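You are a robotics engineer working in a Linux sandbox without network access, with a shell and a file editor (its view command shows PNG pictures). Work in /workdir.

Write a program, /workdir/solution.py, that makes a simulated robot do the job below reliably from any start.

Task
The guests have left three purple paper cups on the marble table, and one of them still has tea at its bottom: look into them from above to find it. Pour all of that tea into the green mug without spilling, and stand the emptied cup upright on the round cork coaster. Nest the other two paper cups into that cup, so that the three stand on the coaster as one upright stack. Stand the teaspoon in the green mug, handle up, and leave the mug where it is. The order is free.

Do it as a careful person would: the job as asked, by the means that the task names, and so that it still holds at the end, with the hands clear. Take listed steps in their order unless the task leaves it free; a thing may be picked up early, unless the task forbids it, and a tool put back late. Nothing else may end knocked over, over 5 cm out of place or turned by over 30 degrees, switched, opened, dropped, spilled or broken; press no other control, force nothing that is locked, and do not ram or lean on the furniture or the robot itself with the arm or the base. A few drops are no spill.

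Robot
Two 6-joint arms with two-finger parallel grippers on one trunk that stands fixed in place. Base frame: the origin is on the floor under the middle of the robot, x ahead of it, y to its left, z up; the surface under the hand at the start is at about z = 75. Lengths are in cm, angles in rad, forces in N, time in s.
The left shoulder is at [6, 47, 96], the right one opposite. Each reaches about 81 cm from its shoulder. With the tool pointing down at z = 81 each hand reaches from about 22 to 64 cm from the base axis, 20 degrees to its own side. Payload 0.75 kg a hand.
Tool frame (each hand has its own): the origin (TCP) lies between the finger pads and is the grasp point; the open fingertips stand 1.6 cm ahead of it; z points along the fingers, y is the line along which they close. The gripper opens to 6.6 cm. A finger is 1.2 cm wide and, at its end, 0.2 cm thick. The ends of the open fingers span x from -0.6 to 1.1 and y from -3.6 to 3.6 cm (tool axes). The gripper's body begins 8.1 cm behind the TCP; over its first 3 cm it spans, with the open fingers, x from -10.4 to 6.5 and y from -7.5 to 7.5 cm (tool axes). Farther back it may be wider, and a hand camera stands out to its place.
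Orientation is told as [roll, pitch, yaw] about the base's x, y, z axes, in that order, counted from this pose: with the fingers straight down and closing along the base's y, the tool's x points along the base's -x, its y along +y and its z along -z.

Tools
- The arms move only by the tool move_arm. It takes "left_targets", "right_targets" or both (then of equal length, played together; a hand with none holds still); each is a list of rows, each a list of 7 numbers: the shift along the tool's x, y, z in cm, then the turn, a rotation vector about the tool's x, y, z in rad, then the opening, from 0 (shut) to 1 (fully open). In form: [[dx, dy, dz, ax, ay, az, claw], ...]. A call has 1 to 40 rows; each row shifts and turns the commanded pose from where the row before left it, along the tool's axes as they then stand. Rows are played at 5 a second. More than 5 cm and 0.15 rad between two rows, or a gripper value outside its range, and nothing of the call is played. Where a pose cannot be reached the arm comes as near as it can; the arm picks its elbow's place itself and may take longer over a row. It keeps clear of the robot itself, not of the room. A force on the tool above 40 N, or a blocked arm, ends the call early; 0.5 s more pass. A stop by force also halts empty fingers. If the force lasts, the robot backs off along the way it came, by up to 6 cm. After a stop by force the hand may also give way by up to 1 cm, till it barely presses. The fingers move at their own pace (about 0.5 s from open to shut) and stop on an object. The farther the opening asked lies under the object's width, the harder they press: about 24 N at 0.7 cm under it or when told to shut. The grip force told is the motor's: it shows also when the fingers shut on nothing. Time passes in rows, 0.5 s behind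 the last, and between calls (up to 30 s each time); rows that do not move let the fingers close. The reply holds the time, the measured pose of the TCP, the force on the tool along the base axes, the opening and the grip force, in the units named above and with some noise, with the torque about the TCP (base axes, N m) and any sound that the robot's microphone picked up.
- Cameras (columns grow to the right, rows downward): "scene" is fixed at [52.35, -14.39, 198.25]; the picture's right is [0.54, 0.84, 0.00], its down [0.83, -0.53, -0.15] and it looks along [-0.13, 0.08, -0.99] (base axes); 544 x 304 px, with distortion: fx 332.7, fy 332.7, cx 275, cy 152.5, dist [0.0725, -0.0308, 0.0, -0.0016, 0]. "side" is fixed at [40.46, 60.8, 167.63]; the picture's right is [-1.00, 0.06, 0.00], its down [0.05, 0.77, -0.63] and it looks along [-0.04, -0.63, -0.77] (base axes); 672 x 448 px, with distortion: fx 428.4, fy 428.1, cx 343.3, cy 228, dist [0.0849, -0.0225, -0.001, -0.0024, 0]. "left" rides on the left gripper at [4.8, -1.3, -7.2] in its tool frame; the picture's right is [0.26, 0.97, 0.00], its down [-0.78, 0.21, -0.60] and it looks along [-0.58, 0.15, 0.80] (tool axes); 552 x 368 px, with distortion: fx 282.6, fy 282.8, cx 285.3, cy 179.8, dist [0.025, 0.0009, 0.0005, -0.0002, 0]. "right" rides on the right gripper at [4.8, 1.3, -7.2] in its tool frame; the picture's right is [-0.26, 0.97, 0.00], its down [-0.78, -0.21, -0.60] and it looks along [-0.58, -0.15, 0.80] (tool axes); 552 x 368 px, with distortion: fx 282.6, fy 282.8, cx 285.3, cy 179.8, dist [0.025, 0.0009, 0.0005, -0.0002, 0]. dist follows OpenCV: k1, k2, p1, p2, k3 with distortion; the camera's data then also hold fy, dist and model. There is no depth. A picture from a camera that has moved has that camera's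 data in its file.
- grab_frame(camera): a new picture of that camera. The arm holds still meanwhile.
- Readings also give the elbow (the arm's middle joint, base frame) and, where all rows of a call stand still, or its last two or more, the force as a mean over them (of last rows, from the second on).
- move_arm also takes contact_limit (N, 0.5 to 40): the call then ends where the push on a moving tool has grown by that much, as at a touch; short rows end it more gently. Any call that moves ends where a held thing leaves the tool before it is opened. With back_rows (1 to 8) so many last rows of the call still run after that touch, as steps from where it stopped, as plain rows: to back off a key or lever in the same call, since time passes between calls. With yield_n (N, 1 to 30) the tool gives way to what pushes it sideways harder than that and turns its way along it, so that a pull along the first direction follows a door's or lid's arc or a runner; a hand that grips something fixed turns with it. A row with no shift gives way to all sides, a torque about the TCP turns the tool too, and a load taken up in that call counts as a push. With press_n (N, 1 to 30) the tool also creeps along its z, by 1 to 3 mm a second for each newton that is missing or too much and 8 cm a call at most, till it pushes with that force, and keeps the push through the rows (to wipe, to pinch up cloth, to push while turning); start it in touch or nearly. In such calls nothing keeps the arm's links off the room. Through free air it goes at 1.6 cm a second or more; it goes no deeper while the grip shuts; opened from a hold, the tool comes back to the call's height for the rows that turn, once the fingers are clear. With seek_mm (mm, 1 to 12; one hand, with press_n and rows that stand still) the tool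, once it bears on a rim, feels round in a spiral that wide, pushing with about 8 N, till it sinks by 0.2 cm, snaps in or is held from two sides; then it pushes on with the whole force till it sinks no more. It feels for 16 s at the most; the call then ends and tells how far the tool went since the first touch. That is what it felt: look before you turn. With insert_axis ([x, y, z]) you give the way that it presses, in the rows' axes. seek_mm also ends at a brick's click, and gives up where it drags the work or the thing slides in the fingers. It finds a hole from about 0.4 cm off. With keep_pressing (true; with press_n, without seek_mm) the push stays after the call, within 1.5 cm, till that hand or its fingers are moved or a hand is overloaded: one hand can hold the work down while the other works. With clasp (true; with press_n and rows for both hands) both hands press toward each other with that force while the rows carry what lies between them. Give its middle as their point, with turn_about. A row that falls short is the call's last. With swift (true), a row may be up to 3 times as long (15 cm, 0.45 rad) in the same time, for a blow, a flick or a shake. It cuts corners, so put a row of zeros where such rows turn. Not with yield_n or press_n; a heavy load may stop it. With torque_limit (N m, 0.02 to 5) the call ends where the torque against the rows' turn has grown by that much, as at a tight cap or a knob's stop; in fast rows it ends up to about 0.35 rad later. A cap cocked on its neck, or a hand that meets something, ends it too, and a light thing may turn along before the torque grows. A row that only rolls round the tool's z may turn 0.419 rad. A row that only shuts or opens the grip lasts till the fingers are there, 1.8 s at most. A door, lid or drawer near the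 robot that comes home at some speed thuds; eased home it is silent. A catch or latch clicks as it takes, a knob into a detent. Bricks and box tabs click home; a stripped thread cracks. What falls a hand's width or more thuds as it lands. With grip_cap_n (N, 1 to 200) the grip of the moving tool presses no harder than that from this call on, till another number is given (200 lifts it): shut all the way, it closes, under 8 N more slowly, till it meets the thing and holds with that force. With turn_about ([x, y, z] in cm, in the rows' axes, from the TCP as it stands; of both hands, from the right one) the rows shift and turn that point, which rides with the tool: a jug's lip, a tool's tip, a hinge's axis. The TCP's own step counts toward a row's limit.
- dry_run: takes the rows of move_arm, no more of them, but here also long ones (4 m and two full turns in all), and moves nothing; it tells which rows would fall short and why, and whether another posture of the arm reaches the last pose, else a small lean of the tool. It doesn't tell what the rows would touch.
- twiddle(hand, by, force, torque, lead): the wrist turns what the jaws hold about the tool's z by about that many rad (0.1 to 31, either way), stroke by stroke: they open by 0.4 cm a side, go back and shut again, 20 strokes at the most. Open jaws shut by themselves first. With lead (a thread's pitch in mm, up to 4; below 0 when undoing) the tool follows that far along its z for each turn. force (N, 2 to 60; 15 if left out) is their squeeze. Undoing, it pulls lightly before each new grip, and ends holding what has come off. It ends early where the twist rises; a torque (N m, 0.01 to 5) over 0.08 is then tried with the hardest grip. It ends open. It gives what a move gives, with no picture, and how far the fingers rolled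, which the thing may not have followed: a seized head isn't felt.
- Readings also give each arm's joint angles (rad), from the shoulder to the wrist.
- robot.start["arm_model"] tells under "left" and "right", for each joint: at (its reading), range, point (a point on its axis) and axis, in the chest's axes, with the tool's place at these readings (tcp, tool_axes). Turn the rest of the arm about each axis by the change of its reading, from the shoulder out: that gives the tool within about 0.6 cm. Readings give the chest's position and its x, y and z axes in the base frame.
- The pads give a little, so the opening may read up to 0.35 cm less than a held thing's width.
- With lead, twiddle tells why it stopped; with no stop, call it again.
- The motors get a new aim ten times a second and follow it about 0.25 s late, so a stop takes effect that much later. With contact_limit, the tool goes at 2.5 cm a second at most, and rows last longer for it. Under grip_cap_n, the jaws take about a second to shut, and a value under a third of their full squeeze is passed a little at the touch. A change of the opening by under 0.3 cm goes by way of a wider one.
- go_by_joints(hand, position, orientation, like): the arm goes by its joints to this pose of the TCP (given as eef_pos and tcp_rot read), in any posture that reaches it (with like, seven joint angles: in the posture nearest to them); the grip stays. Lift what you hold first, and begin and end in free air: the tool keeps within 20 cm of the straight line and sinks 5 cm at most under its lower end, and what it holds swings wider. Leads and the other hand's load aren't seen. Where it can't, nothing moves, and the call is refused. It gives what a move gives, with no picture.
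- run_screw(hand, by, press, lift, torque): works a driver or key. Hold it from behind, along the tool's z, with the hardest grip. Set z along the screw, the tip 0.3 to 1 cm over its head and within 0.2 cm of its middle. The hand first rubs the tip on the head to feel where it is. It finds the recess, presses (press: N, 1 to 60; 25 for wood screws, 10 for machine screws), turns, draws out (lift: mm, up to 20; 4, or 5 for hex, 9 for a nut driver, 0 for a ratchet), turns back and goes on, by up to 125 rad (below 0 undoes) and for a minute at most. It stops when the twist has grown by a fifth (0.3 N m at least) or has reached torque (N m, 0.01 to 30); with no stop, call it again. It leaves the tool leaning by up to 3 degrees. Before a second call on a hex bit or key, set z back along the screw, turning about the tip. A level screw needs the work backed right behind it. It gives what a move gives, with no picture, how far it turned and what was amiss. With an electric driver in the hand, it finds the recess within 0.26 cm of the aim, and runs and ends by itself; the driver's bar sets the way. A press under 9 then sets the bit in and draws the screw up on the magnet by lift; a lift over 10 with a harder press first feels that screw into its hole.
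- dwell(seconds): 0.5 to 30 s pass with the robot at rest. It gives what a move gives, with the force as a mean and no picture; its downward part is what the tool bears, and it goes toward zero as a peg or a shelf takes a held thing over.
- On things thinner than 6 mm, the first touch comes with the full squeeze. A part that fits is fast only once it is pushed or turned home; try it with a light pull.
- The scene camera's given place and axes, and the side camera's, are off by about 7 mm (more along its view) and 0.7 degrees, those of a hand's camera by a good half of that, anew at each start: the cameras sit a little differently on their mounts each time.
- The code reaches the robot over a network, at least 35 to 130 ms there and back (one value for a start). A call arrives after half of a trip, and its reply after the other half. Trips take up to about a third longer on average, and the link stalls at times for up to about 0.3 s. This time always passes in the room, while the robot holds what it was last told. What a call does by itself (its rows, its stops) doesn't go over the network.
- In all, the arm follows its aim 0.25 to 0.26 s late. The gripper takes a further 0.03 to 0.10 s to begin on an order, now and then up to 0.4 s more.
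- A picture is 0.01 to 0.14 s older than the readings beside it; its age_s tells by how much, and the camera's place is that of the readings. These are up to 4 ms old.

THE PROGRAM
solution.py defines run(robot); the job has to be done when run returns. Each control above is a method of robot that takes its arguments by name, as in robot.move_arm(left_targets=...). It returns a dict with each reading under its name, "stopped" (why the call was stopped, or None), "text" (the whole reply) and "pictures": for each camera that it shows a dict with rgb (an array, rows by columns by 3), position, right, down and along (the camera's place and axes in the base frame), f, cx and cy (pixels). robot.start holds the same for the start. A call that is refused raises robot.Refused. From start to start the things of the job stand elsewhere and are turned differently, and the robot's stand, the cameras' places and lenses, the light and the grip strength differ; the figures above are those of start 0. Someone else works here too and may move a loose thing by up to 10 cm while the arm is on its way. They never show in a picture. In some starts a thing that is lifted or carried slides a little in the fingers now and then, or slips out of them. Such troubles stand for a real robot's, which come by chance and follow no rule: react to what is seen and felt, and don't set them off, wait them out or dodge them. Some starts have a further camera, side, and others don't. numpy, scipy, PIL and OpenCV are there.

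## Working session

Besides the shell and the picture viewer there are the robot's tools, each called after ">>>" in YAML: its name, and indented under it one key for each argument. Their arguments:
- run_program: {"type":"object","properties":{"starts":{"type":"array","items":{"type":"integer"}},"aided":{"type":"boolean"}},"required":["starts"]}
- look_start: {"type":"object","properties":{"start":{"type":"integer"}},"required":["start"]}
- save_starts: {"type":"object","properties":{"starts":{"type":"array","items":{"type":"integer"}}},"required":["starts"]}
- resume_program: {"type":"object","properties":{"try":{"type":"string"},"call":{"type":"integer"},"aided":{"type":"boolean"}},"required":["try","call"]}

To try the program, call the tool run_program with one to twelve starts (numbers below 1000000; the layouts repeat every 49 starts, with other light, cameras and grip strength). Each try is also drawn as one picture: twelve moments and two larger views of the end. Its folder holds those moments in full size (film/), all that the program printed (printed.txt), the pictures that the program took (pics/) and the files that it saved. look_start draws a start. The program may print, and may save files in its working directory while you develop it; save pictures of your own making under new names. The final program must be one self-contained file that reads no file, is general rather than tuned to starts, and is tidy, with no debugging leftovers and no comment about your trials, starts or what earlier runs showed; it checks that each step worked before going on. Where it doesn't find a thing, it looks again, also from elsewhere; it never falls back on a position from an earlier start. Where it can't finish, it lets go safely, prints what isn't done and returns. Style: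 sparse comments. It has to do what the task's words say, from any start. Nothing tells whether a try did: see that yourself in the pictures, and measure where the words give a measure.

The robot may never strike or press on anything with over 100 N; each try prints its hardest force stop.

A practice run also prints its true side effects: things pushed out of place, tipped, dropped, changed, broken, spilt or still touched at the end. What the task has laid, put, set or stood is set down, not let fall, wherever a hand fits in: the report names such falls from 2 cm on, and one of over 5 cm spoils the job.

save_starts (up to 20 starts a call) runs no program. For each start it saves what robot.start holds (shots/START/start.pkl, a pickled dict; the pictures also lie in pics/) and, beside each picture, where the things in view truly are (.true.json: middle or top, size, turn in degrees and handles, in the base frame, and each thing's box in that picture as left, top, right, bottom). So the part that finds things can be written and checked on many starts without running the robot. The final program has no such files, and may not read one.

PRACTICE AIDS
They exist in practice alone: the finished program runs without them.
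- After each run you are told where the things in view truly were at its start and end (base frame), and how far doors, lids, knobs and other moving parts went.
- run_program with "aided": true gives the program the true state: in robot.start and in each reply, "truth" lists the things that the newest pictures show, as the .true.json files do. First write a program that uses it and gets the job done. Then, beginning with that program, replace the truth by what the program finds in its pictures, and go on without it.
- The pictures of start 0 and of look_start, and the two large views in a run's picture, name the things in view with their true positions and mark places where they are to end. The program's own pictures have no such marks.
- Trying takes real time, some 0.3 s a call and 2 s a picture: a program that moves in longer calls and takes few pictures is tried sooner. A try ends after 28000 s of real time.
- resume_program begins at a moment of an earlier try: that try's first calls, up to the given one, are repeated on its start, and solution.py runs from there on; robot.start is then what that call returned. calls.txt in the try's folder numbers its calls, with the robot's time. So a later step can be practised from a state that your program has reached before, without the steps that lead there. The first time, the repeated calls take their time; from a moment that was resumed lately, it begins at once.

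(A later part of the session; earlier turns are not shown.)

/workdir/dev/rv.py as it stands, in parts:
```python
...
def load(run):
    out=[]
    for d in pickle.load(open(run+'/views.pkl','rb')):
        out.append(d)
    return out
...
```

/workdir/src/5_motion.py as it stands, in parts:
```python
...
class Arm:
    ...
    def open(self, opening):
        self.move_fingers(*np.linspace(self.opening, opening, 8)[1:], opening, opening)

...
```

View /workdir/runs/045_start20/film.png

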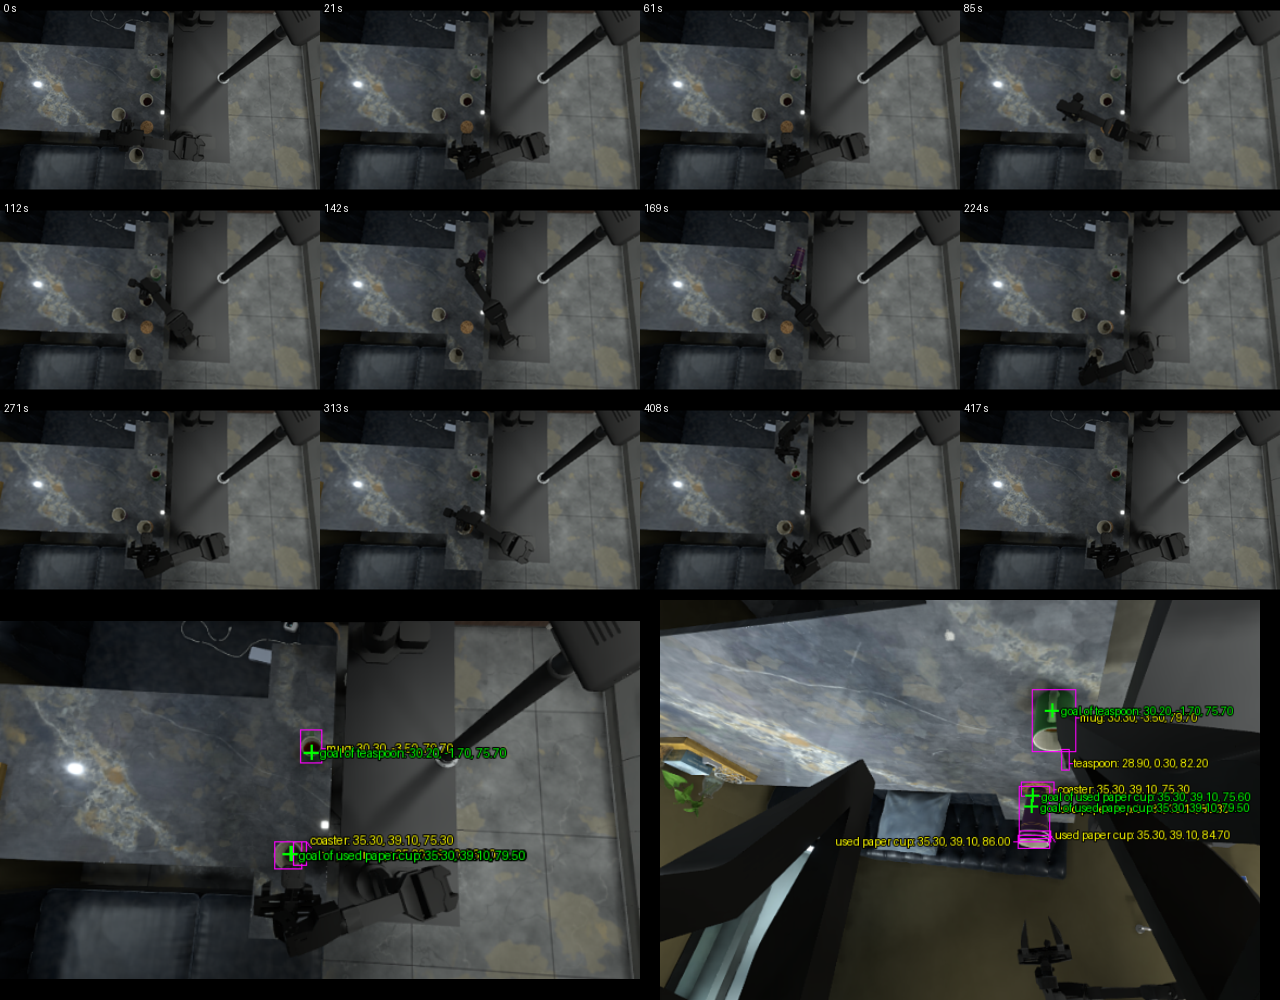

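```bash
cd /workdir && ls runs/045_start20 runs/045_start20/film; ls runs/045_start20/pics | tail -20; for s in $(seq 20 31); do echo "$s: $(cat runs/045_start$s/printed.txt | tr '\n' '|')"; done
```

```text
runs/045_start20:
calls.txt
film
film.png
pics
printed.txt
solution.py

runs/045_start20/film:
00_0s.png
01_21s.png
02_61s.png
03_85s.png
04_112s.png
05_142s.png
06_169s.png
07_224s.png
08_271s.png
09_313s.png
10_408s.png
11_417s.png
231_right.json
231_right.png
235_right.json
235_right.png
245_scene.json
245_scene.png
246_side.json
246_side.png
249_right.json
249_right.png
250_scene.json
250_scene.png
251_side.json
251_side.png
263_right.json
263_right.png
266_scene.json
266_scene.png
267_side.json
267_side.png
20: All done.|
21: All done.|
22: All done.|
23: All done.|
24: All done.|
25: All done.|
26: All done.|
27: All done.|
28: All done.|
29: All done.|
30: All done.|
31: All done.|
```

```bash
cd /workdir && cat runs/045_start20/pics/263_right.json | head -c 900; echo; cat > dev/ends.py <<'E'
import sys, json, glob, numpy as np, cv2
run=sys.argv[1]; out=sys.argv[2]
items=[a.split(':') for a in sys.argv[3:]]
def proj(c,p):
    d=np.array(p)-c['position']; z=d@c['along']
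    return np.array([c['cx']+c['f']*(d@c['right'])/z, c['cy']+c['f']*(d@c['down'])/z]), z
def crop(f,c,p,cm,label):
    im=cv2.imread(f); uv,z=proj(c,p); r=int(c['f']*cm/z)
    im=cv2.getRectSubPix(im,(2*r,2*r),tuple(map(float,uv)))
    im=cv2.resize(im,(210,210),interpolation=cv2.INTER_CUBIC)
    im=np.clip(im*(200/max(np.percentile(im,98),1)),0,255).astype(np.uint8)
    cv2.putText(im,label,(3,14),0,0.45,(0,255,255),1); return im
tiles=[]
for s,mug,co in items:
    mug=[float(v) for v in mug.split(',')]; co=[float(v) for v in co.split(',')]
    fs=sorted(glob.glob(f'runs/{run}_start{s}/pics/*_left.png')+glob.glob(f'runs/{run}_start{s}/pics/*_right.png'))
    cs=[json.load(open(f[:-3]+'json')) for f in fs]
    cs=[{k:(np.array(v) if isinstance(v,list) else v) for k,v in c.items()} for c in cs]
    def over(c,xy): return np.hypot(*(c['position'][:2]-xy))/(c['position'][2]-76)
    m=[i for i,c in enumerate(cs) if over(c,mug)<0.4][-1]
    k=[i for i,c in enumerate(cs) if over(c,co)<0.12 and c['position'][2]>103]
    first_mug=[i for i,c in enumerate(cs) if over(c,mug)<0.2 and c['position'][2]>98]
    k=[i for i in k if first_mug and i>first_mug[0]] or k or [m]
    tiles+= [crop(fs[m],cs[m],mug+[83],8,f'{s} mug'), crop(fs[k[0]],cs[k[0]],co+[84],7,f'{s} cup '+fs[k[0]].split('/')[-1][:3])]
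while len(tiles)%6: tiles.append(np.zeros_like(tiles[0]))
cv2.imwrite(out,np.vstack([np.hstack(tiles[i:i+6]) for i in range(0,len(tiles),6)]))
E
python3 dev/ends.py 045 v/e45.png 20:30.2,-1.7:35.3,39.1 21:36.1,-26.1:33.5,20.5 22:38.1,-8.5:30.5,34.4 23:33.3,4.1:32.6,39.2 24:32.3,1.8:33.8,32.1 25:47.1,5.1:33.9,39.5 26:43.1,8.7:31.5,39.6 27:44.3,-3.2:28.8,26.0 28:51.0,-17.5:37.7,20.2 29:31.7,-9.9:36.8,22.3 30:52.0,-8.3:36.6,24.2 31:37.5,-1.4:28.7,31.1
```

```text
{"position": [36.25, -1.78, 108.49], "right": [0.9215, -0.32, -0.2198], "down": [-0.2357, -0.9111, 0.3384], "along": [-0.3085, -0.2601, -0.915], "f": 282.6, "cx": 285.3, "cy": 179.8, "fy": 282.8, "dist": [0.025, 0.0009, 0.0005, -0.0002, 0], "model": "radial", "age_s": 0.043}
```

View /workdir/v/e45.png

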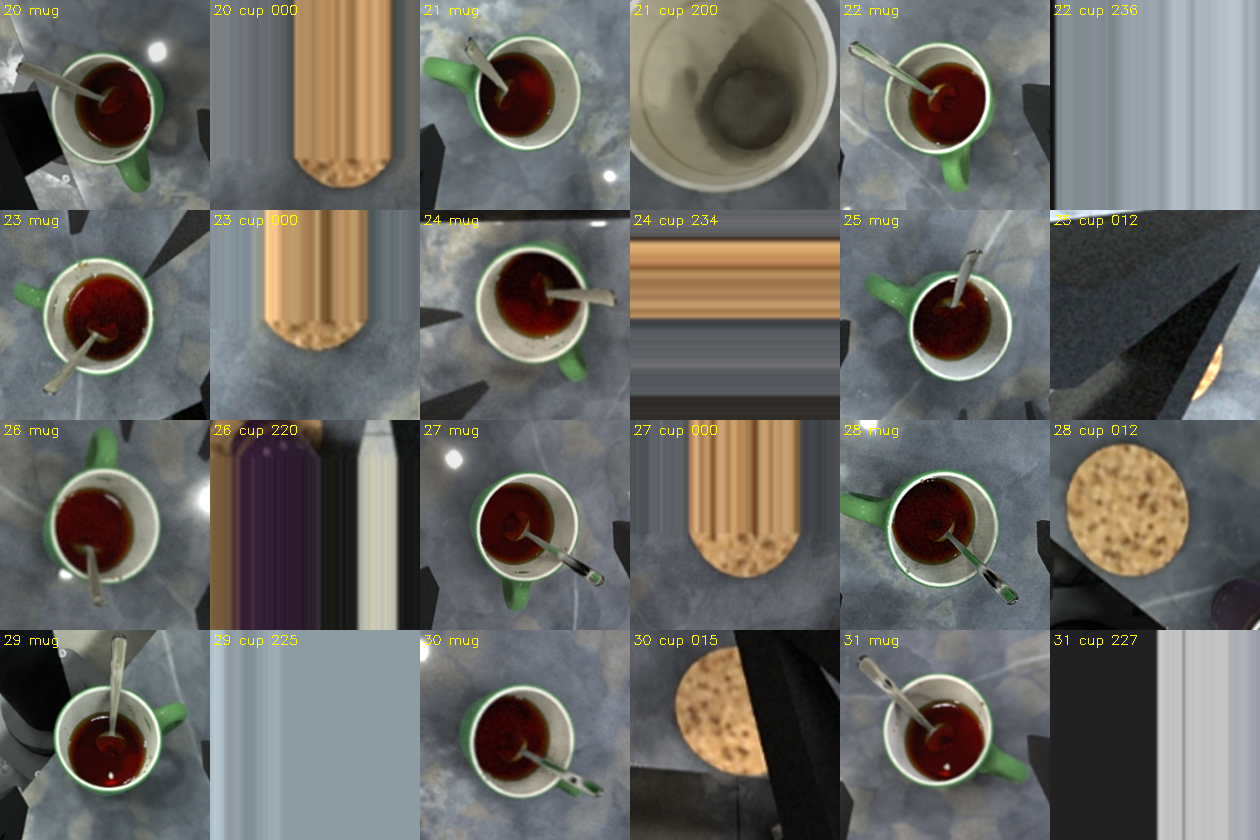

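```bash
cd /workdir && grep -n -A22 "def inspect" src/6_scene.py; ls runs/045_start20/pics | grep png | tr '\n' ' '
```

```text
241:    def inspect(self, thing):
242-        """Look into a vessel from above, to place it exactly and to see if it holds tea; gives the view."""
243-        for arm in 2 * self.arms_by_distance(thing.ring):
244-            view = self.look_at(arm, thing.ring, [18, 22, 26], [0.05, 0.15, 0.25])
245-            if not view:
246-                continue
247-            seen = self.track(thing, [view])
248-            if seen:
249-                self.sight_all(view)
250-            self.park(arm)
251-            has_tea = shows_tea(view, thing.kind, thing.foot) if seen else None
252-            if has_tea is not None:
253-                thing.has_tea = has_tea
254-                return view
255-            self.confirm(thing, arm)
256-        raise Setback(f"no view into the {thing.kind}")
257-
258-
000_left.png 000_right.png 000_scene.png 000_side.png 004_scene.png 005_side.png 007_right.png 011_right.png 015_left.png 019_left.png 023_left.png 027_left.png 030_left.png 032_left.png 035_left.png 037_left.png 041_right.png 044_right.png 046_right.png 049_right.png 052_right.png 056_left.png 060_left.png 064_left.png 071_left.png 077_left.png 082_left.png 083_scene.png 086_left.png 087_left.png 088_scene.png 089_side.png 092_left.png 095_left.png 096_left.png 098_scene.png 099_side.png 101_left.png 104_left.png 107_left.png 110_left.png 112_left.png 116_scene.png 117_side.png 119_left.png 120_left.png 124_left.png 128_left.png 131_scene.png 132_side.png 134_right.png 138_left.png 144_left.png 146_left.png 150_left.png 151_scene.png 152_side.png 154_left.png 155_left.png 156_scene.png 157_side.png 161_left.png 162_left.png 174_left.png 178_left.png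 180_left.png 184_left.png 185_scene.png 186_side.png 188_left.png 189_left.png 190_scene.png 191_side.png 197_left.png 198_left.png 199_scene.png 200_side.png 201_right.png 212_left.png 216_scene.png 217_side.png 219_right.png 221_right.png 222_scene.png 223_side.png 231_right.png 235_right.png 245_scene.png 246_side.png 249_right.png 250_scene.png 251_side.png 263_right.png 266_scene.png 267_side.png 
```

```bash
cd /workdir && python3 - <<'E'
import re
s=open('dev/ends.py').read()
a=s.index("    k=[i for i,c in enumerate(cs) if over(c,co)<0.12"); b=s.index("    tiles+=")
s=s[:a]+'''    def centred(c,p,lo,hi):
        uv,z=proj(c,p); return lo<z<hi and np.hypot(uv[0]-c['cx'],uv[1]-c['cy'])<130 and np.hypot(*(c['position'][:2]-p[:2]))<0.36*z
    k=[i for i in range(1,len(cs)) if centred(cs[i],np.array(co+[91]),15.5,30) and centred(cs[i-1],np.array(mug+[84.4]),15.5,30) and int(fs[i].split('/')[-1][:3])>110] or [m]
'''+s[b:]
s=s.replace("co+[84],7,","co+[84],8,")
open('dev/ends.py','w').write(s)
E
python3 dev/ends.py 045 v/e45b.png 20:30.2,-1.7:35.3,39.1 21:36.1,-26.1:33.5,20.5 22:38.1,-8.5:30.5,34.4 23:33.3,4.1:32.6,39.2 24:32.3,1.8:33.8,32.1 25:47.1,5.1:33.9,39.5 26:43.1,8.7:31.5,39.6 27:44.3,-3.2:28.8,26.0 28:51.0,-17.5:37.7,20.2 29:31.7,-9.9:36.8,22.3 30:52.0,-8.3:36.6,24.2 31:37.5,-1.4:28.7,31.1
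```

```text
(no output)
```

View /workdir/v/e45b.png

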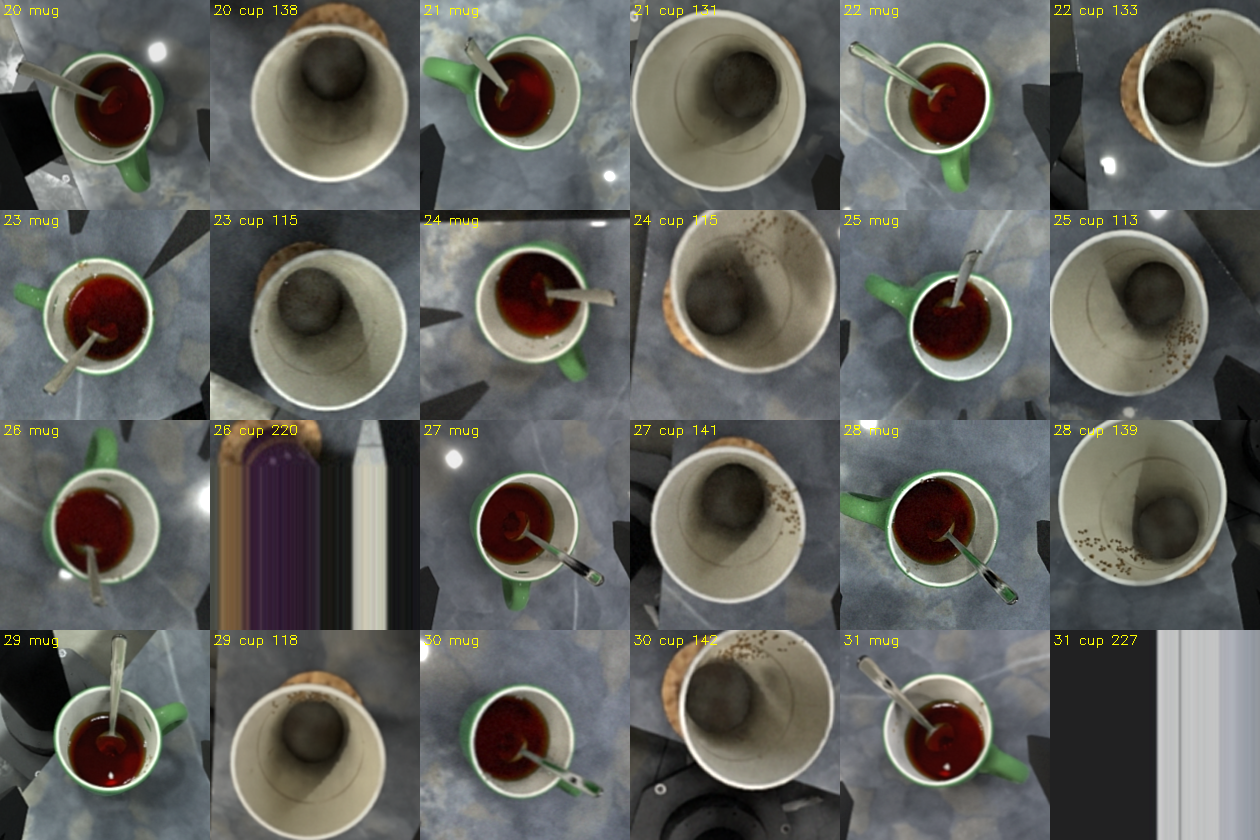

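```bash
cd /workdir && cmp solution.py runs/045_start31/solution.py && echo same && sed -i 's/\[:3\])>110\] or \[m\]/[:3])>85] or [m]/' dev/ends.py && python3 dev/ends.py 045 v/e45c.png 26:43.1,8.7:31.5,39.6 31:37.5,-1.4:28.7,31.1
```

```text
same
```

View /workdir/v/e45c.png

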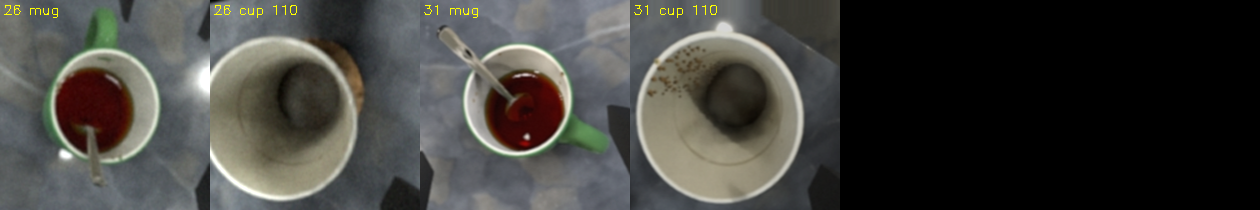

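>>> run_program:
  starts: [32,33,34,35,36,37,38,39,40,41,42,43]
  aided: false

```text
start 32: the program ran to its end; ended at 585 s after 348 calls; force stops 1, the hardest at 40 N; side effects: none; picture: runs/046_start32/film.png
truly, at the start (base frame, cm): used paper cup middle [31.8, 1.8, 82.7], turned -76.0 degrees; mug middle [41.8, -19.9, 79.7], turned 42.0 degrees; coaster top [42.2, 18.6, 75.6], turned 177.0 degrees; used paper cup middle [56.1, 9.4, 82.7], turned 42.0 degrees; used paper cup middle [34.4, 31.5, 82.7], turned 12.0 degrees; cup far top [56.1, 9.4, 75.9], turned 42.0 degrees; teaspoon middle [27.7, -50.8, 75.7], turned -12.0 degrees; mug green top [40.5, -21.1, 75.7], turned 42.0 degrees; coaster middle [42.2, 18.6, 75.3], turned 177.0 degrees
truly, at the end (base frame, cm): used paper cup middle [41.6, 18.1, 83.3], turned -50.0 degrees; mug middle [41.8, -19.9, 79.7], turned 42.0 degrees; coaster top [42.2, 18.6, 75.6], turned 177.0 degrees; used paper cup middle [41.6, 18.1, 84.7], turned -14.0 degrees; cup near top [41.6, 18.1, 76.5], turned -50.0 degrees; used paper cup middle [41.6, 18.1, 86.0], turned 40.0 degrees; cup right top [41.6, 18.1, 77.8], turned -14.0 degrees; teaspoon middle [27.7, -50.8, 75.7], turned -12.0 degrees; mug green top [40.5, -21.1, 75.7], turned 42.0 degrees
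Setback: the right arm stopped early: stopped in row 2 (right hand): the force on the tool passed its limit at 40 N (the readings are from after the stop); the commanded pose is now the measured one
Setback: the teaspoon is out of reach
Setback: the teaspoon is out of reach
Setback: the teaspoon is out of reach
Setback: the teaspoon is out of reach
Setback: the teaspoon is out of reach
Setback: the teaspoon is out of reach
Setback: the teaspoon is out of reach
Setback: the teaspoon is out of reach
Not done: standing the teaspoon in the mug

start 33: the program ran to its end; ended at 410 s after 241 calls; force stops 0; side effects: none; picture: runs/046_start33/film.png
truly, at the start (base frame, cm): used paper cup middle [40.6, 3.6, 82.7], turned -173.0 degrees; mug middle [49.6, -10.8, 79.7], turned -53.0 degrees; coaster top [45.8, 26.2, 75.6], turned 91.0 degrees; used paper cup middle [61.2, 17.9, 82.7], turned 117.0 degrees; used paper cup middle [43.5, 42.3, 82.7], turned 157.0 degrees; cup far top [61.2, 17.9, 75.9], turned 117.0 degrees; teaspoon middle [37.5, -43.3, 75.7], turned -153.0 degrees; mug green top [48.5, -9.4, 75.7], turned -53.0 degrees; coaster middle [45.8, 26.2, 75.3], turned 91.0 degrees
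truly, at the end (base frame, cm): used paper cup middle [45.4, 26.2, 83.3], turned -126.0 degrees; mug middle [49.6, -10.8, 79.7], turned -53.0 degrees; coaster top [45.8, 26.2, 75.6], turned 91.0 degrees; used paper cup middle [45.4, 26.2, 84.7], turned 125.0 degrees; cup near top [45.4, 26.2, 76.5], turned -126.0 degrees; used paper cup middle [45.4, 26.2, 86.5], turned 119.0 degrees; cup right top [45.4, 26.2, 77.8], turned 125.0 degrees; teaspoon middle [48.0, -7.3, 82.1], turned -77.0 degrees; mug green top [48.5, -9.4, 75.7], turned -53.0 degrees
All done.

start 34: the program ran to its end; ended at 381 s after 209 calls; force stops 0; side effects: none; picture: runs/046_start34/film.png
truly, at the start (base frame, cm): used paper cup middle [27.3, 18.9, 82.7], turned -162.0 degrees; mug middle [41.7, -7.8, 79.7], turned 81.0 degrees; coaster top [33.1, 33.8, 75.6], turned 60.0 degrees; used paper cup middle [54.2, 30.7, 82.7], turned 69.0 degrees; cup near top [27.3, 18.9, 75.9], turned -162.0 degrees; used paper cup middle [39.5, 49.9, 82.7], turned -122.0 degrees; cup far top [54.2, 30.7, 75.9], turned 69.0 degrees; teaspoon middle [35.8, -29.7, 75.7], turned -37.0 degrees; mug green top [41.4, -9.6, 75.7], turned 81.0 degrees; coaster middle [33.1, 33.8, 75.3], turned 60.0 degrees
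truly, at the end (base frame, cm): used paper cup middle [33.3, 33.7, 83.3], turned -100.0 degrees; mug middle [41.7, -7.8, 79.7], turned 81.0 degrees; coaster top [33.1, 33.8, 75.6], turned 60.0 degrees; used paper cup middle [33.3, 33.7, 84.7], turned -136.0 degrees; cup near top [33.3, 33.7, 76.5], turned -100.0 degrees; used paper cup middle [33.3, 33.7, 86.2], turned 64.0 degrees; cup right top [33.3, 33.7, 77.8], turned -136.0 degrees; teaspoon middle [41.5, -7.0, 82.3], turned -94.0 degrees; mug green top [41.4, -9.6, 75.7], turned 81.0 degrees; coaster middle [33.1, 33.8, 75.3], turned 60.0 degrees
Setback: the cup is not in the fingers
All done.

start 35: the program ran to its end; ended at 387 s after 207 calls; force stops 0; side effects: none; picture: runs/046_start35/film.png
truly, at the start (base frame, cm): used paper cup middle [27.3, 20.6, 82.7], turned 74.0 degrees; mug middle [28.3, 5.4, 79.7], turned -166.0 degrees; coaster top [33.3, 33.8, 75.6], turned 101.0 degrees; used paper cup middle [55.3, 27.6, 82.7], turned 53.0 degrees; used paper cup middle [39.7, 49.6, 82.7], turned -95.0 degrees; cup far top [55.3, 27.6, 75.9], turned 53.0 degrees; teaspoon middle [27.6, -21.9, 75.7], turned -66.0 degrees; mug green top [30.0, 5.8, 75.7], turned -166.0 degrees; coaster middle [33.3, 33.8, 75.3], turned 101.0 degrees
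truly, at the end (base frame, cm): used paper cup middle [33.0, 33.9, 83.3], turned 104.0 degrees; mug middle [28.3, 5.4, 79.7], turned -166.0 degrees; coaster top [33.3, 33.8, 75.6], turned 101.0 degrees; used paper cup middle [33.0, 33.9, 85.1], turned -105.0 degrees; cup near top [33.0, 33.9, 76.5], turned 104.0 degrees; used paper cup middle [33.0, 33.9, 86.4], turned 57.0 degrees; cup right top [33.0, 33.9, 78.3], turned -105.0 degrees; teaspoon middle [29.0, 7.6, 82.0], turned -62.0 degrees; mug green top [30.0, 5.8, 75.7], turned -166.0 degrees; coaster middle [33.3, 33.8, 75.3], turned 101.0 degrees
All done.

start 36: the program ran to its end; ended at 409 s after 219 calls; force stops 0; side effects: none; picture: runs/046_start36/film.png
truly, at the start (base frame, cm): used paper cup middle [33.3, 9.8, 82.7], turned 123.0 degrees; mug middle [43.0, -14.1, 79.7], turned -96.0 degrees; coaster top [31.3, 25.5, 75.6], turned 43.0 degrees; used paper cup middle [50.7, 28.6, 82.7], turned 165.0 degrees; used paper cup middle [37.4, 48.8, 82.7], turned -153.0 degrees; teaspoon middle [40.9, -45.4, 75.7], turned -47.0 degrees; mug green top [43.2, -12.3, 75.7], turned -96.0 degrees; coaster middle [31.3, 25.5, 75.3], turned 43.0 degrees
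truly, at the end (base frame, cm): used paper cup middle [31.3, 25.4, 83.3], turned 140.0 degrees; mug middle [43.0, -14.1, 79.7], turned -96.0 degrees; coaster top [31.3, 25.5, 75.6], turned 43.0 degrees; used paper cup middle [31.3, 25.4, 85.2], turned 149.0 degrees; cup near top [31.3, 25.4, 76.5], turned 140.0 degrees; used paper cup middle [31.3, 25.4, 86.9], turned 162.0 degrees; cup far top [31.3, 25.4, 78.3], turned 149.0 degrees; teaspoon middle [43.2, -9.8, 82.3], turned -90.0 degrees; mug green top [43.2, -12.3, 75.7], turned -96.0 degrees
All done.

start 37: the program ran to its end; ended at 347 s after 195 calls; force stops 0; side effects: none; picture: runs/046_start37/film.png
truly, at the start (base frame, cm): used paper cup middle [36.0, 15.1, 82.7], turned -15.0 degrees; mug middle [39.8, -1.1, 79.7], turned 138.0 degrees; coaster top [35.0, 31.2, 75.6], turned 88.0 degrees; used paper cup middle [60.0, 27.9, 82.7], turned -67.0 degrees; used paper cup middle [42.8, 49.8, 82.7], turned 127.0 degrees; cup far top [60.0, 27.9, 75.9], turned -67.0 degrees; teaspoon middle [37.6, -37.6, 75.7], turned -42.0 degrees; mug green top [41.1, -2.3, 75.7], turned 138.0 degrees; coaster middle [35.0, 31.2, 75.3], turned 88.0 degrees
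truly, at the end (base frame, cm): used paper cup middle [34.9, 31.1, 83.3], turned 3.0 degrees; mug middle [39.8, -1.1, 79.7], turned 138.0 degrees; coaster top [35.0, 31.2, 75.6], turned 88.0 degrees; used paper cup middle [34.9, 31.1, 84.9], turned 96.0 degrees; cup near top [34.9, 31.1, 76.5], turned 3.0 degrees; used paper cup middle [34.9, 31.1, 86.3], turned -84.0 degrees; cup right top [34.9, 31.1, 78.1], turned 96.0 degrees; teaspoon middle [41.2, 0.2, 82.3], turned -91.0 degrees; mug green top [41.1, -2.3, 75.7], turned 138.0 degrees; coaster middle [35.0, 31.2, 75.3], turned 88.0 degrees
All done.

start 38: the program ran to its end; ended at 389 s after 189 calls; force stops 0; side effects: none; picture: runs/046_start38/film.png
truly, at the start (base frame, cm): used paper cup middle [32.0, 19.4, 82.7], turned -90.0 degrees; mug middle [32.8, 6.8, 79.7], turned -107.0 degrees; coaster top [29.0, 30.4, 75.6], turned -90.0 degrees; used paper cup middle [59.1, 28.0, 82.7], turned -60.0 degrees; used paper cup middle [43.5, 42.4, 82.7], turned -135.0 degrees; cup far top [59.1, 28.0, 75.9], turned -60.0 degrees; teaspoon middle [33.6, -49.7, 75.7], turned 92.0 degrees; mug green top [33.3, 8.5, 75.7], turned -107.0 degrees; coaster middle [29.0, 30.4, 75.3], turned -90.0 degrees
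truly, at the end (base frame, cm): used paper cup middle [32.0, 19.4, 82.7], turned -90.0 degrees; mug middle [32.8, 6.8, 79.7], turned -107.0 degrees; coaster top [29.0, 30.4, 75.6], turned -90.0 degrees; used paper cup middle [59.1, 28.0, 82.7], turned -60.0 degrees; used paper cup middle [43.5, 42.4, 82.7], turned -135.0 degrees; cup far top [59.1, 28.0, 75.9], turned -60.0 degrees; teaspoon middle [33.6, -49.7, 75.7], turned 92.0 degrees; mug green top [33.3, 8.5, 75.7], turned -107.0 degrees; coaster middle [29.0, 30.4, 75.3], turned -90.0 degrees
Setback: no view into the cup
Setback: no view into the cup
Setback: no view into the cup
Setback: no view into the cup
Setback: no view into the cup
Setback: no view into the cup
Setback: no view into the cup
Setback: no view into the cup
Setback: no view into the cup
Not done: pouring the tea into the mug; standing the emptied cup on the coaster; nesting the other two cups; standing the teaspoon in the mug

start 39: the program ran to its end; ended at 362 s after 199 calls; force stops 0; side effects: none; picture: runs/046_start39/film.png
truly, at the start (base frame, cm): used paper cup middle [35.8, 6.1, 82.7], turned 92.0 degrees; mug middle [34.8, -6.2, 79.7], turned -30.0 degrees; coaster top [36.2, 23.0, 75.6], turned -12.0 degrees; used paper cup middle [61.8, 12.6, 82.7], turned 163.0 degrees; used paper cup middle [45.0, 40.0, 82.7], turned 32.0 degrees; cup far top [61.8, 12.6, 75.9], turned 163.0 degrees; teaspoon middle [43.1, -40.0, 75.7], turned -68.0 degrees; mug green top [33.2, -5.3, 75.7], turned -30.0 degrees; coaster middle [36.2, 23.0, 75.3], turned -12.0 degrees
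truly, at the end (base frame, cm): used paper cup middle [35.9, 22.9, 83.3], turned 123.0 degrees; mug middle [34.8, -6.2, 79.7], turned -30.0 degrees; coaster top [36.2, 23.0, 75.6], turned -12.0 degrees; used paper cup middle [35.9, 22.9, 85.0], turned 2.0 degrees; cup near top [35.9, 22.9, 76.5], turned 123.0 degrees; used paper cup middle [35.9, 22.9, 86.4], turned 164.0 degrees; cup right top [35.9, 22.9, 78.2], turned 2.0 degrees; teaspoon middle [32.1, -3.1, 82.3], turned -57.0 degrees; mug green top [33.2, -5.3, 75.7], turned -30.0 degrees
All done.

start 40: the program ran to its end; ended at 481 s after 253 calls; force stops 0; side effects: none; picture: runs/046_start40/film.png
truly, at the start (base frame, cm): used paper cup middle [37.8, 1.6, 82.7], turned 121.0 degrees; mug middle [32.5, -26.7, 79.7], turned -78.0 degrees; coaster top [30.9, 26.6, 75.6], turned 5.0 degrees; used paper cup middle [55.5, 17.9, 82.7], turned -29.0 degrees; used paper cup middle [44.9, 39.5, 82.7], turned 156.0 degrees; cup far top [55.5, 17.9, 75.9], turned -29.0 degrees; teaspoon middle [36.5, -47.7, 75.7], turned -93.0 degrees; mug green top [32.1, -24.9, 75.7], turned -78.0 degrees; coaster middle [30.9, 26.6, 75.3], turned 5.0 degrees
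truly, at the end (base frame, cm): used paper cup middle [30.9, 26.3, 83.3], turned 154.0 degrees; mug middle [32.5, -26.7, 79.7], turned -78.0 degrees; coaster top [30.9, 26.6, 75.6], turned 5.0 degrees; used paper cup middle [30.9, 26.3, 85.1], turned 124.0 degrees; cup near top [30.9, 26.3, 76.5], turned 154.0 degrees; used paper cup middle [30.9, 26.3, 86.9], turned -45.0 degrees; cup right top [30.9, 26.3, 78.2], turned 124.0 degrees; teaspoon middle [31.0, -23.2, 82.0], turned -61.0 degrees; mug green top [32.1, -24.9, 75.7], turned -78.0 degrees; coaster middle [30.9, 26.6, 75.3], turned 5.0 degrees
Setback: the right arm stopped early: stopped in row 9 (right hand): the held thing left the tool; the commanded pose is now the measured one
All done.

start 41: the program ran to its end; ended at 419 s after 222 calls; force stops 0; side effects: none; picture: runs/046_start41/film.png
truly, at the start (base frame, cm): used paper cup middle [31.1, 6.4, 82.7], turned -39.0 degrees; mug middle [44.0, 2.8, 79.7], turned 83.0 degrees; coaster top [26.9, 20.4, 75.6], turned 10.0 degrees; used paper cup middle [51.3, 29.7, 82.7], turned -164.0 degrees; cup near top [31.1, 6.4, 75.9], turned -39.0 degrees; used paper cup middle [39.3, 43.2, 82.7], turned 153.0 degrees; cup far top [51.3, 29.7, 75.9], turned -164.0 degrees; teaspoon middle [38.3, -38.0, 75.7], turned 102.0 degrees; mug green top [43.8, 1.0, 75.7], turned 83.0 degrees; coaster middle [26.9, 20.4, 75.3], turned 10.0 degrees
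truly, at the end (base frame, cm): used paper cup middle [27.1, 20.0, 83.3], turned -22.0 degrees; mug middle [44.0, 2.8, 79.7], turned 83.0 degrees; coaster top [26.9, 20.4, 75.6], turned 10.0 degrees; used paper cup middle [27.1, 20.0, 84.9], turned 125.0 degrees; cup near top [27.1, 20.0, 76.5], turned -22.0 degrees; used paper cup middle [27.1, 20.0, 86.2], turned 161.0 degrees; cup right top [27.2, 20.0, 78.1], turned 125.0 degrees; teaspoon middle [46.4, 0.4, 82.3], turned 166.0 degrees; mug green top [43.8, 1.0, 75.7], turned 83.0 degrees
All done.

start 42: the program ran to its end; ended at 374 s after 208 calls; force stops 0; side effects: none; picture: runs/046_start42/film.png
truly, at the start (base frame, cm): used paper cup middle [34.9, 20.3, 82.7], turned -54.0 degrees; mug middle [42.0, 4.9, 79.7], turned -63.0 degrees; coaster top [35.8, 36.0, 75.6], turned 49.0 degrees; used paper cup middle [56.6, 31.3, 82.7], turned 42.0 degrees; used paper cup middle [49.4, 50.4, 82.7], turned -86.0 degrees; cup far top [56.6, 31.3, 75.9], turned 42.0 degrees; teaspoon middle [34.6, -30.6, 75.7], turned -50.0 degrees; mug green top [41.2, 6.5, 75.7], turned -63.0 degrees; coaster middle [35.8, 36.0, 75.3], turned 49.0 degrees
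truly, at the end (base frame, cm): used paper cup middle [35.5, 36.0, 83.3], turned -39.0 degrees; mug middle [42.0, 4.9, 79.7], turned -63.0 degrees; coaster top [35.8, 36.0, 75.6], turned 49.0 degrees; used paper cup middle [35.5, 36.0, 84.7], turned -111.0 degrees; cup near top [35.5, 36.0, 76.5], turned -39.0 degrees; used paper cup middle [35.5, 36.0, 86.0], turned 33.0 degrees; cup right top [35.5, 36.0, 77.8], turned -111.0 degrees; teaspoon middle [41.2, 8.6, 82.1], turned -87.0 degrees; mug green top [41.2, 6.5, 75.7], turned -63.0 degrees; coaster middle [35.8, 36.0, 75.3], turned 49.0 degrees
All done.

start 43: the program ran to its end; ended at 480 s after 256 calls; force stops 0; side effects: none; picture: runs/046_start43/film.png
truly, at the start (base frame, cm): used paper cup middle [34.0, 8.6, 82.7], turned 87.0 degrees; mug middle [51.5, -9.5, 79.7], turned -49.0 degrees; coaster top [36.8, 22.5, 75.6], turned 160.0 degrees; used paper cup middle [57.1, 18.0, 82.7], turned 4.0 degrees; used paper cup middle [40.9, 45.8, 82.7], turned 129.0 degrees; cup far top [57.1, 18.0, 75.9], turned 4.0 degrees; teaspoon middle [38.9, -51.6, 75.7], turned -8.0 degrees; mug green top [50.3, -8.1, 75.7], turned -49.0 degrees; coaster middle [36.8, 22.5, 75.3], turned 160.0 degrees
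truly, at the end (base frame, cm): used paper cup middle [36.4, 22.8, 83.3], turned 105.0 degrees; mug middle [51.5, -9.5, 79.7], turned -49.0 degrees; coaster top [36.8, 22.5, 75.6], turned 160.0 degrees; used paper cup middle [36.4, 22.8, 85.1], turned -14.0 degrees; cup near top [36.4, 22.8, 76.5], turned 105.0 degrees; used paper cup middle [36.4, 22.8, 86.7], turned 73.0 degrees; cup far top [36.4, 22.8, 78.3], turned -14.0 degrees; teaspoon middle [51.5, -6.3, 82.1], turned -149.0 degrees; mug green top [50.3, -8.1, 75.7], turned -49.0 degrees
Setback: the teaspoon's handle is not in the fingers
All done.
```

```bash
cd /workdir && cp solution.py old/solution_run046.py && cp -r src old/src_run046 && cat src/6_scene.py
```

```text
# ---------------------------------------------------------------- looking round

SWEEP = grid([35, 55], [-48, -24, 0, 24, 48], [TABLE])
MOVED_BY_OTHERS = 11.0


class Thing:
    """A round thing that stands upright; a stack of cups is known by its top one. None means not known."""

    def __init__(self, survey, kind):
        self.survey, self.kind = survey, kind
        self.has_tea, self.has_spoon = None, False
        self.count, self.stacked = 1, 0.0
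        self.wet_side = np.zeros(3)  # in the base's axes; in a cup's own while it is held
        self.stands_at(np.r_[WORK_AREA.mean(0), TABLE])

    def stands_at(self, foot, doubt=8.0, height_doubt=0.04):
        self.mark = self.survey.add_mark(foot + RINGS[self.kind].height * UP, doubt, height_doubt)

    @property
    def ring(self):
        return self.survey.values[self.mark]

    @property
    def foot(self):
        return self.ring - RINGS[self.kind].height * UP

    @property
    def body(self):
        radius = RINGS[self.kind].radius + 0.4
        return np.vstack([self.ring + circle(radius, 0.2), self.foot + circle(3.1 if self.kind == "cup" else radius, 0)])

    @property
    def points(self):
        """Points on a cup's wall, in its own axes."""
        return np.vstack([circle(cup_radius(z) + 0.2 * (z == CUP_HEIGHT), z - self.stacked * (z < CUP_HEIGHT), 10)
                          for z in np.linspace(0, CUP_HEIGHT, 7)])

    @property
    def obstacles(self):
        xy, top = self.ring[:2], self.ring[Z] + 0.2
        spoon = [] if self.has_spoon is False else [Obstacle(xy, 5.5, top + 5)]
        return {"cup": [Obstacle(xy, 4.7, top)], "coaster": [],
                "mug": [Obstacle(xy, MUG_RADIUS, top), Obstacle(xy, MUG_HANDLE_REACH, top - 1.0), *spoon]}[self.kind]


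class Scene:
    """The robot, and what it knows of the things on the table."""

    def __init__(self, robot):
        self.robot, self.readings = robot, dict(robot.start)
        self.survey = Survey(robot.start)
        self.arms = [Arm(robot, self.readings, self.survey, hand) for hand in SIDE]
        self.fixed_cameras = [camera for camera in robot.start["pictures"] if camera not in SIDE]
        self.mug, self.coaster = Thing(self.survey, "mug"), Thing(self.survey, "coaster")
        self.things, self.lost = [], [Thing(self.survey, "cup") for _ in range(3)] + [self.mug, self.coaster]
        self.places_on_table = []
        self.postures_seen_from = {hand: [] for hand in SIDE}

    @property
    def cups(self):
        return [thing for thing in self.things if thing.kind == "cup"]

    def other(self, arm):
        return self.arms[1 - self.arms.index(arm)]

    def arms_by_distance(self, point):
        return sorted(self.arms, key=lambda arm: length(point - shoulder(arm.hand)))

    def planner(self, arm, opening, load=None, ignoring=()):
        obstacles = [obstacle for thing in self.things if thing not in ignoring for obstacle in thing.obstacles]
        return Planner(arm.hand, load, opening, self.other(arm), obstacles)

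    def travel(self, arm, joints, opening, speed=18.0):
        planner = self.planner(arm, max(opening, arm.opening), arm.load)
        arm.follow(planner.free_path(arm.joints, joints), speed, speed / 30, opening)

    def free_places(self, room, ignoring=None):
        """Places with this much room round them, between those where things have stood."""
        corners = self.survey.values[np.array(self.places_on_table)][:, :2]
        places = grid(*(np.arange(*limits, 2.0) for limits in WORK_AREA.T), [TABLE])
        obstacles = [Obstacle(thing.foot, MUG_HANDLE_REACH if thing.kind == "mug" else 5.5, np.inf)
                     for thing in self.things if thing is not ignoring]
        return places[(Delaunay(corners).find_simplex(places[:, :2]) >= 0) & (gap(places, obstacles) > room)]

    def aim_camera(self, arm, eyes, target):
        """Postures that show a target above the fingers from these places, and their costs."""
        along = unit(target - eyes)
        poses = at(eyes) @ turn(Z, np.arctan2(along[:, Y], along[:, X])) @ turn(Y, np.arccos(along[:, Z]))
        poses = poses[:, None] @ turn(Z, around(18)) @ turn(X, -0.24) @ inverse(self.survey.mounts[arm.hand])
        postures = joints_for(arm.hand, poses.reshape(-1, 4, 4))
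        return postures, self.planner(arm, FULL_OPENING).cost(postures[:, None], need=3.0)

    def park(self, arm, watching=None):
        """Draw a hand, if it is empty, back beside its shoulder, with its camera on a point."""
        target = np.r_[WORK_AREA.mean(0), TABLE] if watching is None else watching
        postures, cost = self.aim_camera(arm, shoulder(arm.hand) + grid([20, 24], [-6 * SIDE[arm.hand]], [24]), target)
        posture = postures[np.argmin(cost + 0.3 * length(postures - [0, -0.4, 1.6, 0, 1.5, 0]))]
        if arm.load is None and length(posture - arm.joints) > 0.15:
            self.travel(arm, posture, FULL_OPENING)

    def look(self, camera):
        view = View(camera, self.robot.grab_frame(camera=camera)["pictures"][camera])
        self.survey.correct(view)
        for arm in self.arms:
            if arm.hand == camera:
                for shape, side in product(FINGER_SHAPES, (1, -1)):
                    view.block(apply(arm.pose, (shape + [0, arm.opening / 2, 0]) * [1, side, 1]))
            else:
                view.block_balls(*arm_balls(arm.hand, arm.joints, arm.opening))
        return view

    def look_at(self, arm, target, distances, tilts):
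        """A hand camera's view of a point from a posture unlike the earlier ones; None if there is none."""
        distance, tilt, heading = grid(distances, tilts, around(12)).T
        eyes = target + distance[:, None] * vector(np.sin(tilt) * np.cos(heading), np.sin(tilt) * np.sin(heading),
                                                   np.cos(tilt))
        postures, cost = self.aim_camera(arm, eyes, target)
        if arm.load is not None or not np.isfinite(cost).any():
            return None
        earlier = self.postures_seen_from[arm.hand]
        cost += 0.25 * length(postures - arm.joints)
        if earlier:
            novelty = length((postures[:, None] - np.array(earlier)) * [1, 1, 1, 1, 1.5, 0.5]).min(1)
            cost -= 1.2 * np.minimum(novelty, 1.3)
        earlier.append(postures[np.argmin(cost)])
        self.travel(arm, earlier[-1], FULL_OPENING)
        return self.look(arm.hand)

    def unhidden(self, view, thing):
        """The view with all blocked that may hide the thing's ring."""
        reach = length((thing.ring - view.eye)[:2])
        return view.without([apply(arm.pose, arm.load) for arm in self.arms if arm.load is not None]
                            + [other.body for other in self.things if other.ring[Z] > thing.ring[Z] + 0.5
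                               and length((other.ring - view.eye)[:2]) < reach + 4])

    def move(self, thing, place):
        """Note that a thing stands near a new place, on the table or, if it is a cup, perhaps on the coaster."""
        on_coaster = thing.kind == "cup" and self.coaster in self.things and length((place - self.coaster.foot)[:2]) < 8
        thing.stands_at(np.r_[place[:2], TABLE + thing.stacked + COASTER_HEIGHT * on_coaster], 8.0, 0.04 + 0.4 * on_coaster)

    def sight(self, view, thing, leeway=0.0):
        """Whether the view shows the thing, which may have moved by the leeway; None if its place is hidden."""
        ring = RINGS[thing.kind]
        clear = self.unhidden(view, thing)
        missed = False if clear.shows(thing.ring + circle(ring.radius + ring.bead, 0, 24)).mean() > 0.5 else None
        doubt = np.sqrt(np.linalg.eigvalsh(self.survey.forecast(view, thing.mark)[1])[-1])
        rise = min(2 * doubt, 4.0) if view.camera in SIDE else 0.0
        others = [other.foot for other in self.things if other is not thing and "coaster" not in (other.kind, thing.kind)]
        fits = find_ring(clear, thing.kind, thing.foot, min(1 + 4 * doubt, 9) + leeway, rise, others)
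        if not fits:
            return missed
        if self.survey.surprise(view, thing.kind, fits[0], thing.mark) > 5:
            if not leeway or fits[0].support < 1.02 - 0.25 * fits[0].seen:
                return missed
            self.move(thing, origin(fits[0].pose))
        self.survey.add_sighting(view, thing.kind, fits[0], thing.mark)
        return True

    def track(self, thing, views):
        """Sight a thing about where it was or, if no view shows it there, farther off."""
        good_views, missed = [], None
        for view in views:
            seen = self.sight(view, thing, 0.5)
            if seen:
                return True
            if view.camera in self.fixed_cameras or length(thing.ring - view.eye) < 60:
                good_views.append(view)
                missed = missed if seen is None else False
        return any(self.sight(view, thing, MOVED_BY_OTHERS) for view in good_views) or missed

    def sight_all(self, view):
        for thing in sorted(self.things, key=lambda thing: length(view.project(thing.ring) - view.centre)):
            self.sight(view, thing)

    def discover(self, view):
        """Find the lost things, as far as the view shows them."""
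        self.sight_all(view)
        for kind in RINGS:
            lost = [thing for thing in self.lost if thing.kind == kind]
            taken = [thing.foot for thing in self.things if (thing.kind == "coaster") == (kind == "coaster")]
            fits = find_ring(view, kind, np.r_[WORK_AREA.mean(0), TABLE], 80, 0, taken, len(lost)) if lost else []
            for fit in (fit for fit in fits if fit.support > 0.85 and fit.seen > 0.6):
                thing = lost.pop(np.argmin([length(thing.foot - origin(fit.pose)) for thing in lost]))
                self.lost.remove(thing)
                self.things.append(thing)
                self.move(thing, origin(fit.pose))
                self.places_on_table.append(thing.mark)
                self.survey.add_sighting(copy(view), kind, fit, thing.mark)

    def find_lost(self):
        for camera in self.fixed_cameras:
            self.discover(self.look(camera))
        for target in SWEEP:
            arm = self.arms_by_distance(target)[0]
            view = self.look_at(arm, target, [40, 45], [0.2, 0.4, 0.6]) if self.lost else None
            if view:
                self.park(arm)
                self.discover(view)
        if self.lost:
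            raise Setback("not found standing: " + ", ".join(thing.kind for thing in self.lost))

    def calibrate(self, arm):
        """Look at the things within reach from unlike postures."""
        near = sorted(self.things, key=lambda thing: length(thing.ring - shoulder(arm.hand)))
        near = near[:max(2, sum(length(thing.ring - shoulder(arm.hand)) < 62 for thing in near))]
        for i in range(5):
            target = (near[i % len(near)].ring + near[(i + 1) % len(near)].ring) / 2
            view = self.look_at(arm, target, [28, 36, 44], [0.3, 0.6, 0.9])
            if view:
                self.sight_all(view)

    def refresh(self):
        """Follow the things that have been moved; gives those that are not found where they should show."""
        look = cache(self.look)
        return [thing for thing in sorted(self.things, key=lambda thing: thing is self.coaster)
                if not self.covered(thing) and self.track(thing, map(look, [*self.fixed_cameras, *SIDE])) is False]

    def covered(self, thing):
        return thing is self.coaster and any(length((cup.foot - thing.foot)[:2]) < 5 for cup in self.cups)

    def look_again(self):
        for thing in self.refresh():
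            self.things.remove(thing)
            self.lost.append(thing)

    def confirm(self, thing, arm):
        """Find a thing anew while an arm keeps still; tells how far it lies from where it was believed to be."""
        before, helper = thing.foot, self.other(arm)
        seen = self.track(thing, map(self.look, [arm.hand, *self.fixed_cameras, helper.hand]))
        for _ in range(2):
            if seen is False:
                view = self.look_at(helper, thing.ring, [28, 38, 48, 58], [0.4, 0.7, 1.0])
                seen = bool(view and self.track(thing, [view]))
                self.park(helper, thing.ring)
        if seen is False:
            raise Setback(f"the {thing.kind} is no longer where it was")
        return length(thing.foot - before)

    def inspect(self, thing):
        """Look into a vessel from above, to place it exactly and to see if it holds tea; gives the view."""
        for arm in 2 * self.arms_by_distance(thing.ring):
            view = self.look_at(arm, thing.ring, [18, 22, 26], [0.05, 0.15, 0.25])
            if not view:
                continue
            seen = self.track(thing, [view])
            if seen:
                self.sight_all(view)
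            self.park(arm)
            has_tea = shows_tea(view, thing.kind, thing.foot) if seen else None
            if has_tea is not None:
                thing.has_tea = has_tea
                return view
            self.confirm(thing, arm)
        raise Setback(f"no view into the {thing.kind}")
```

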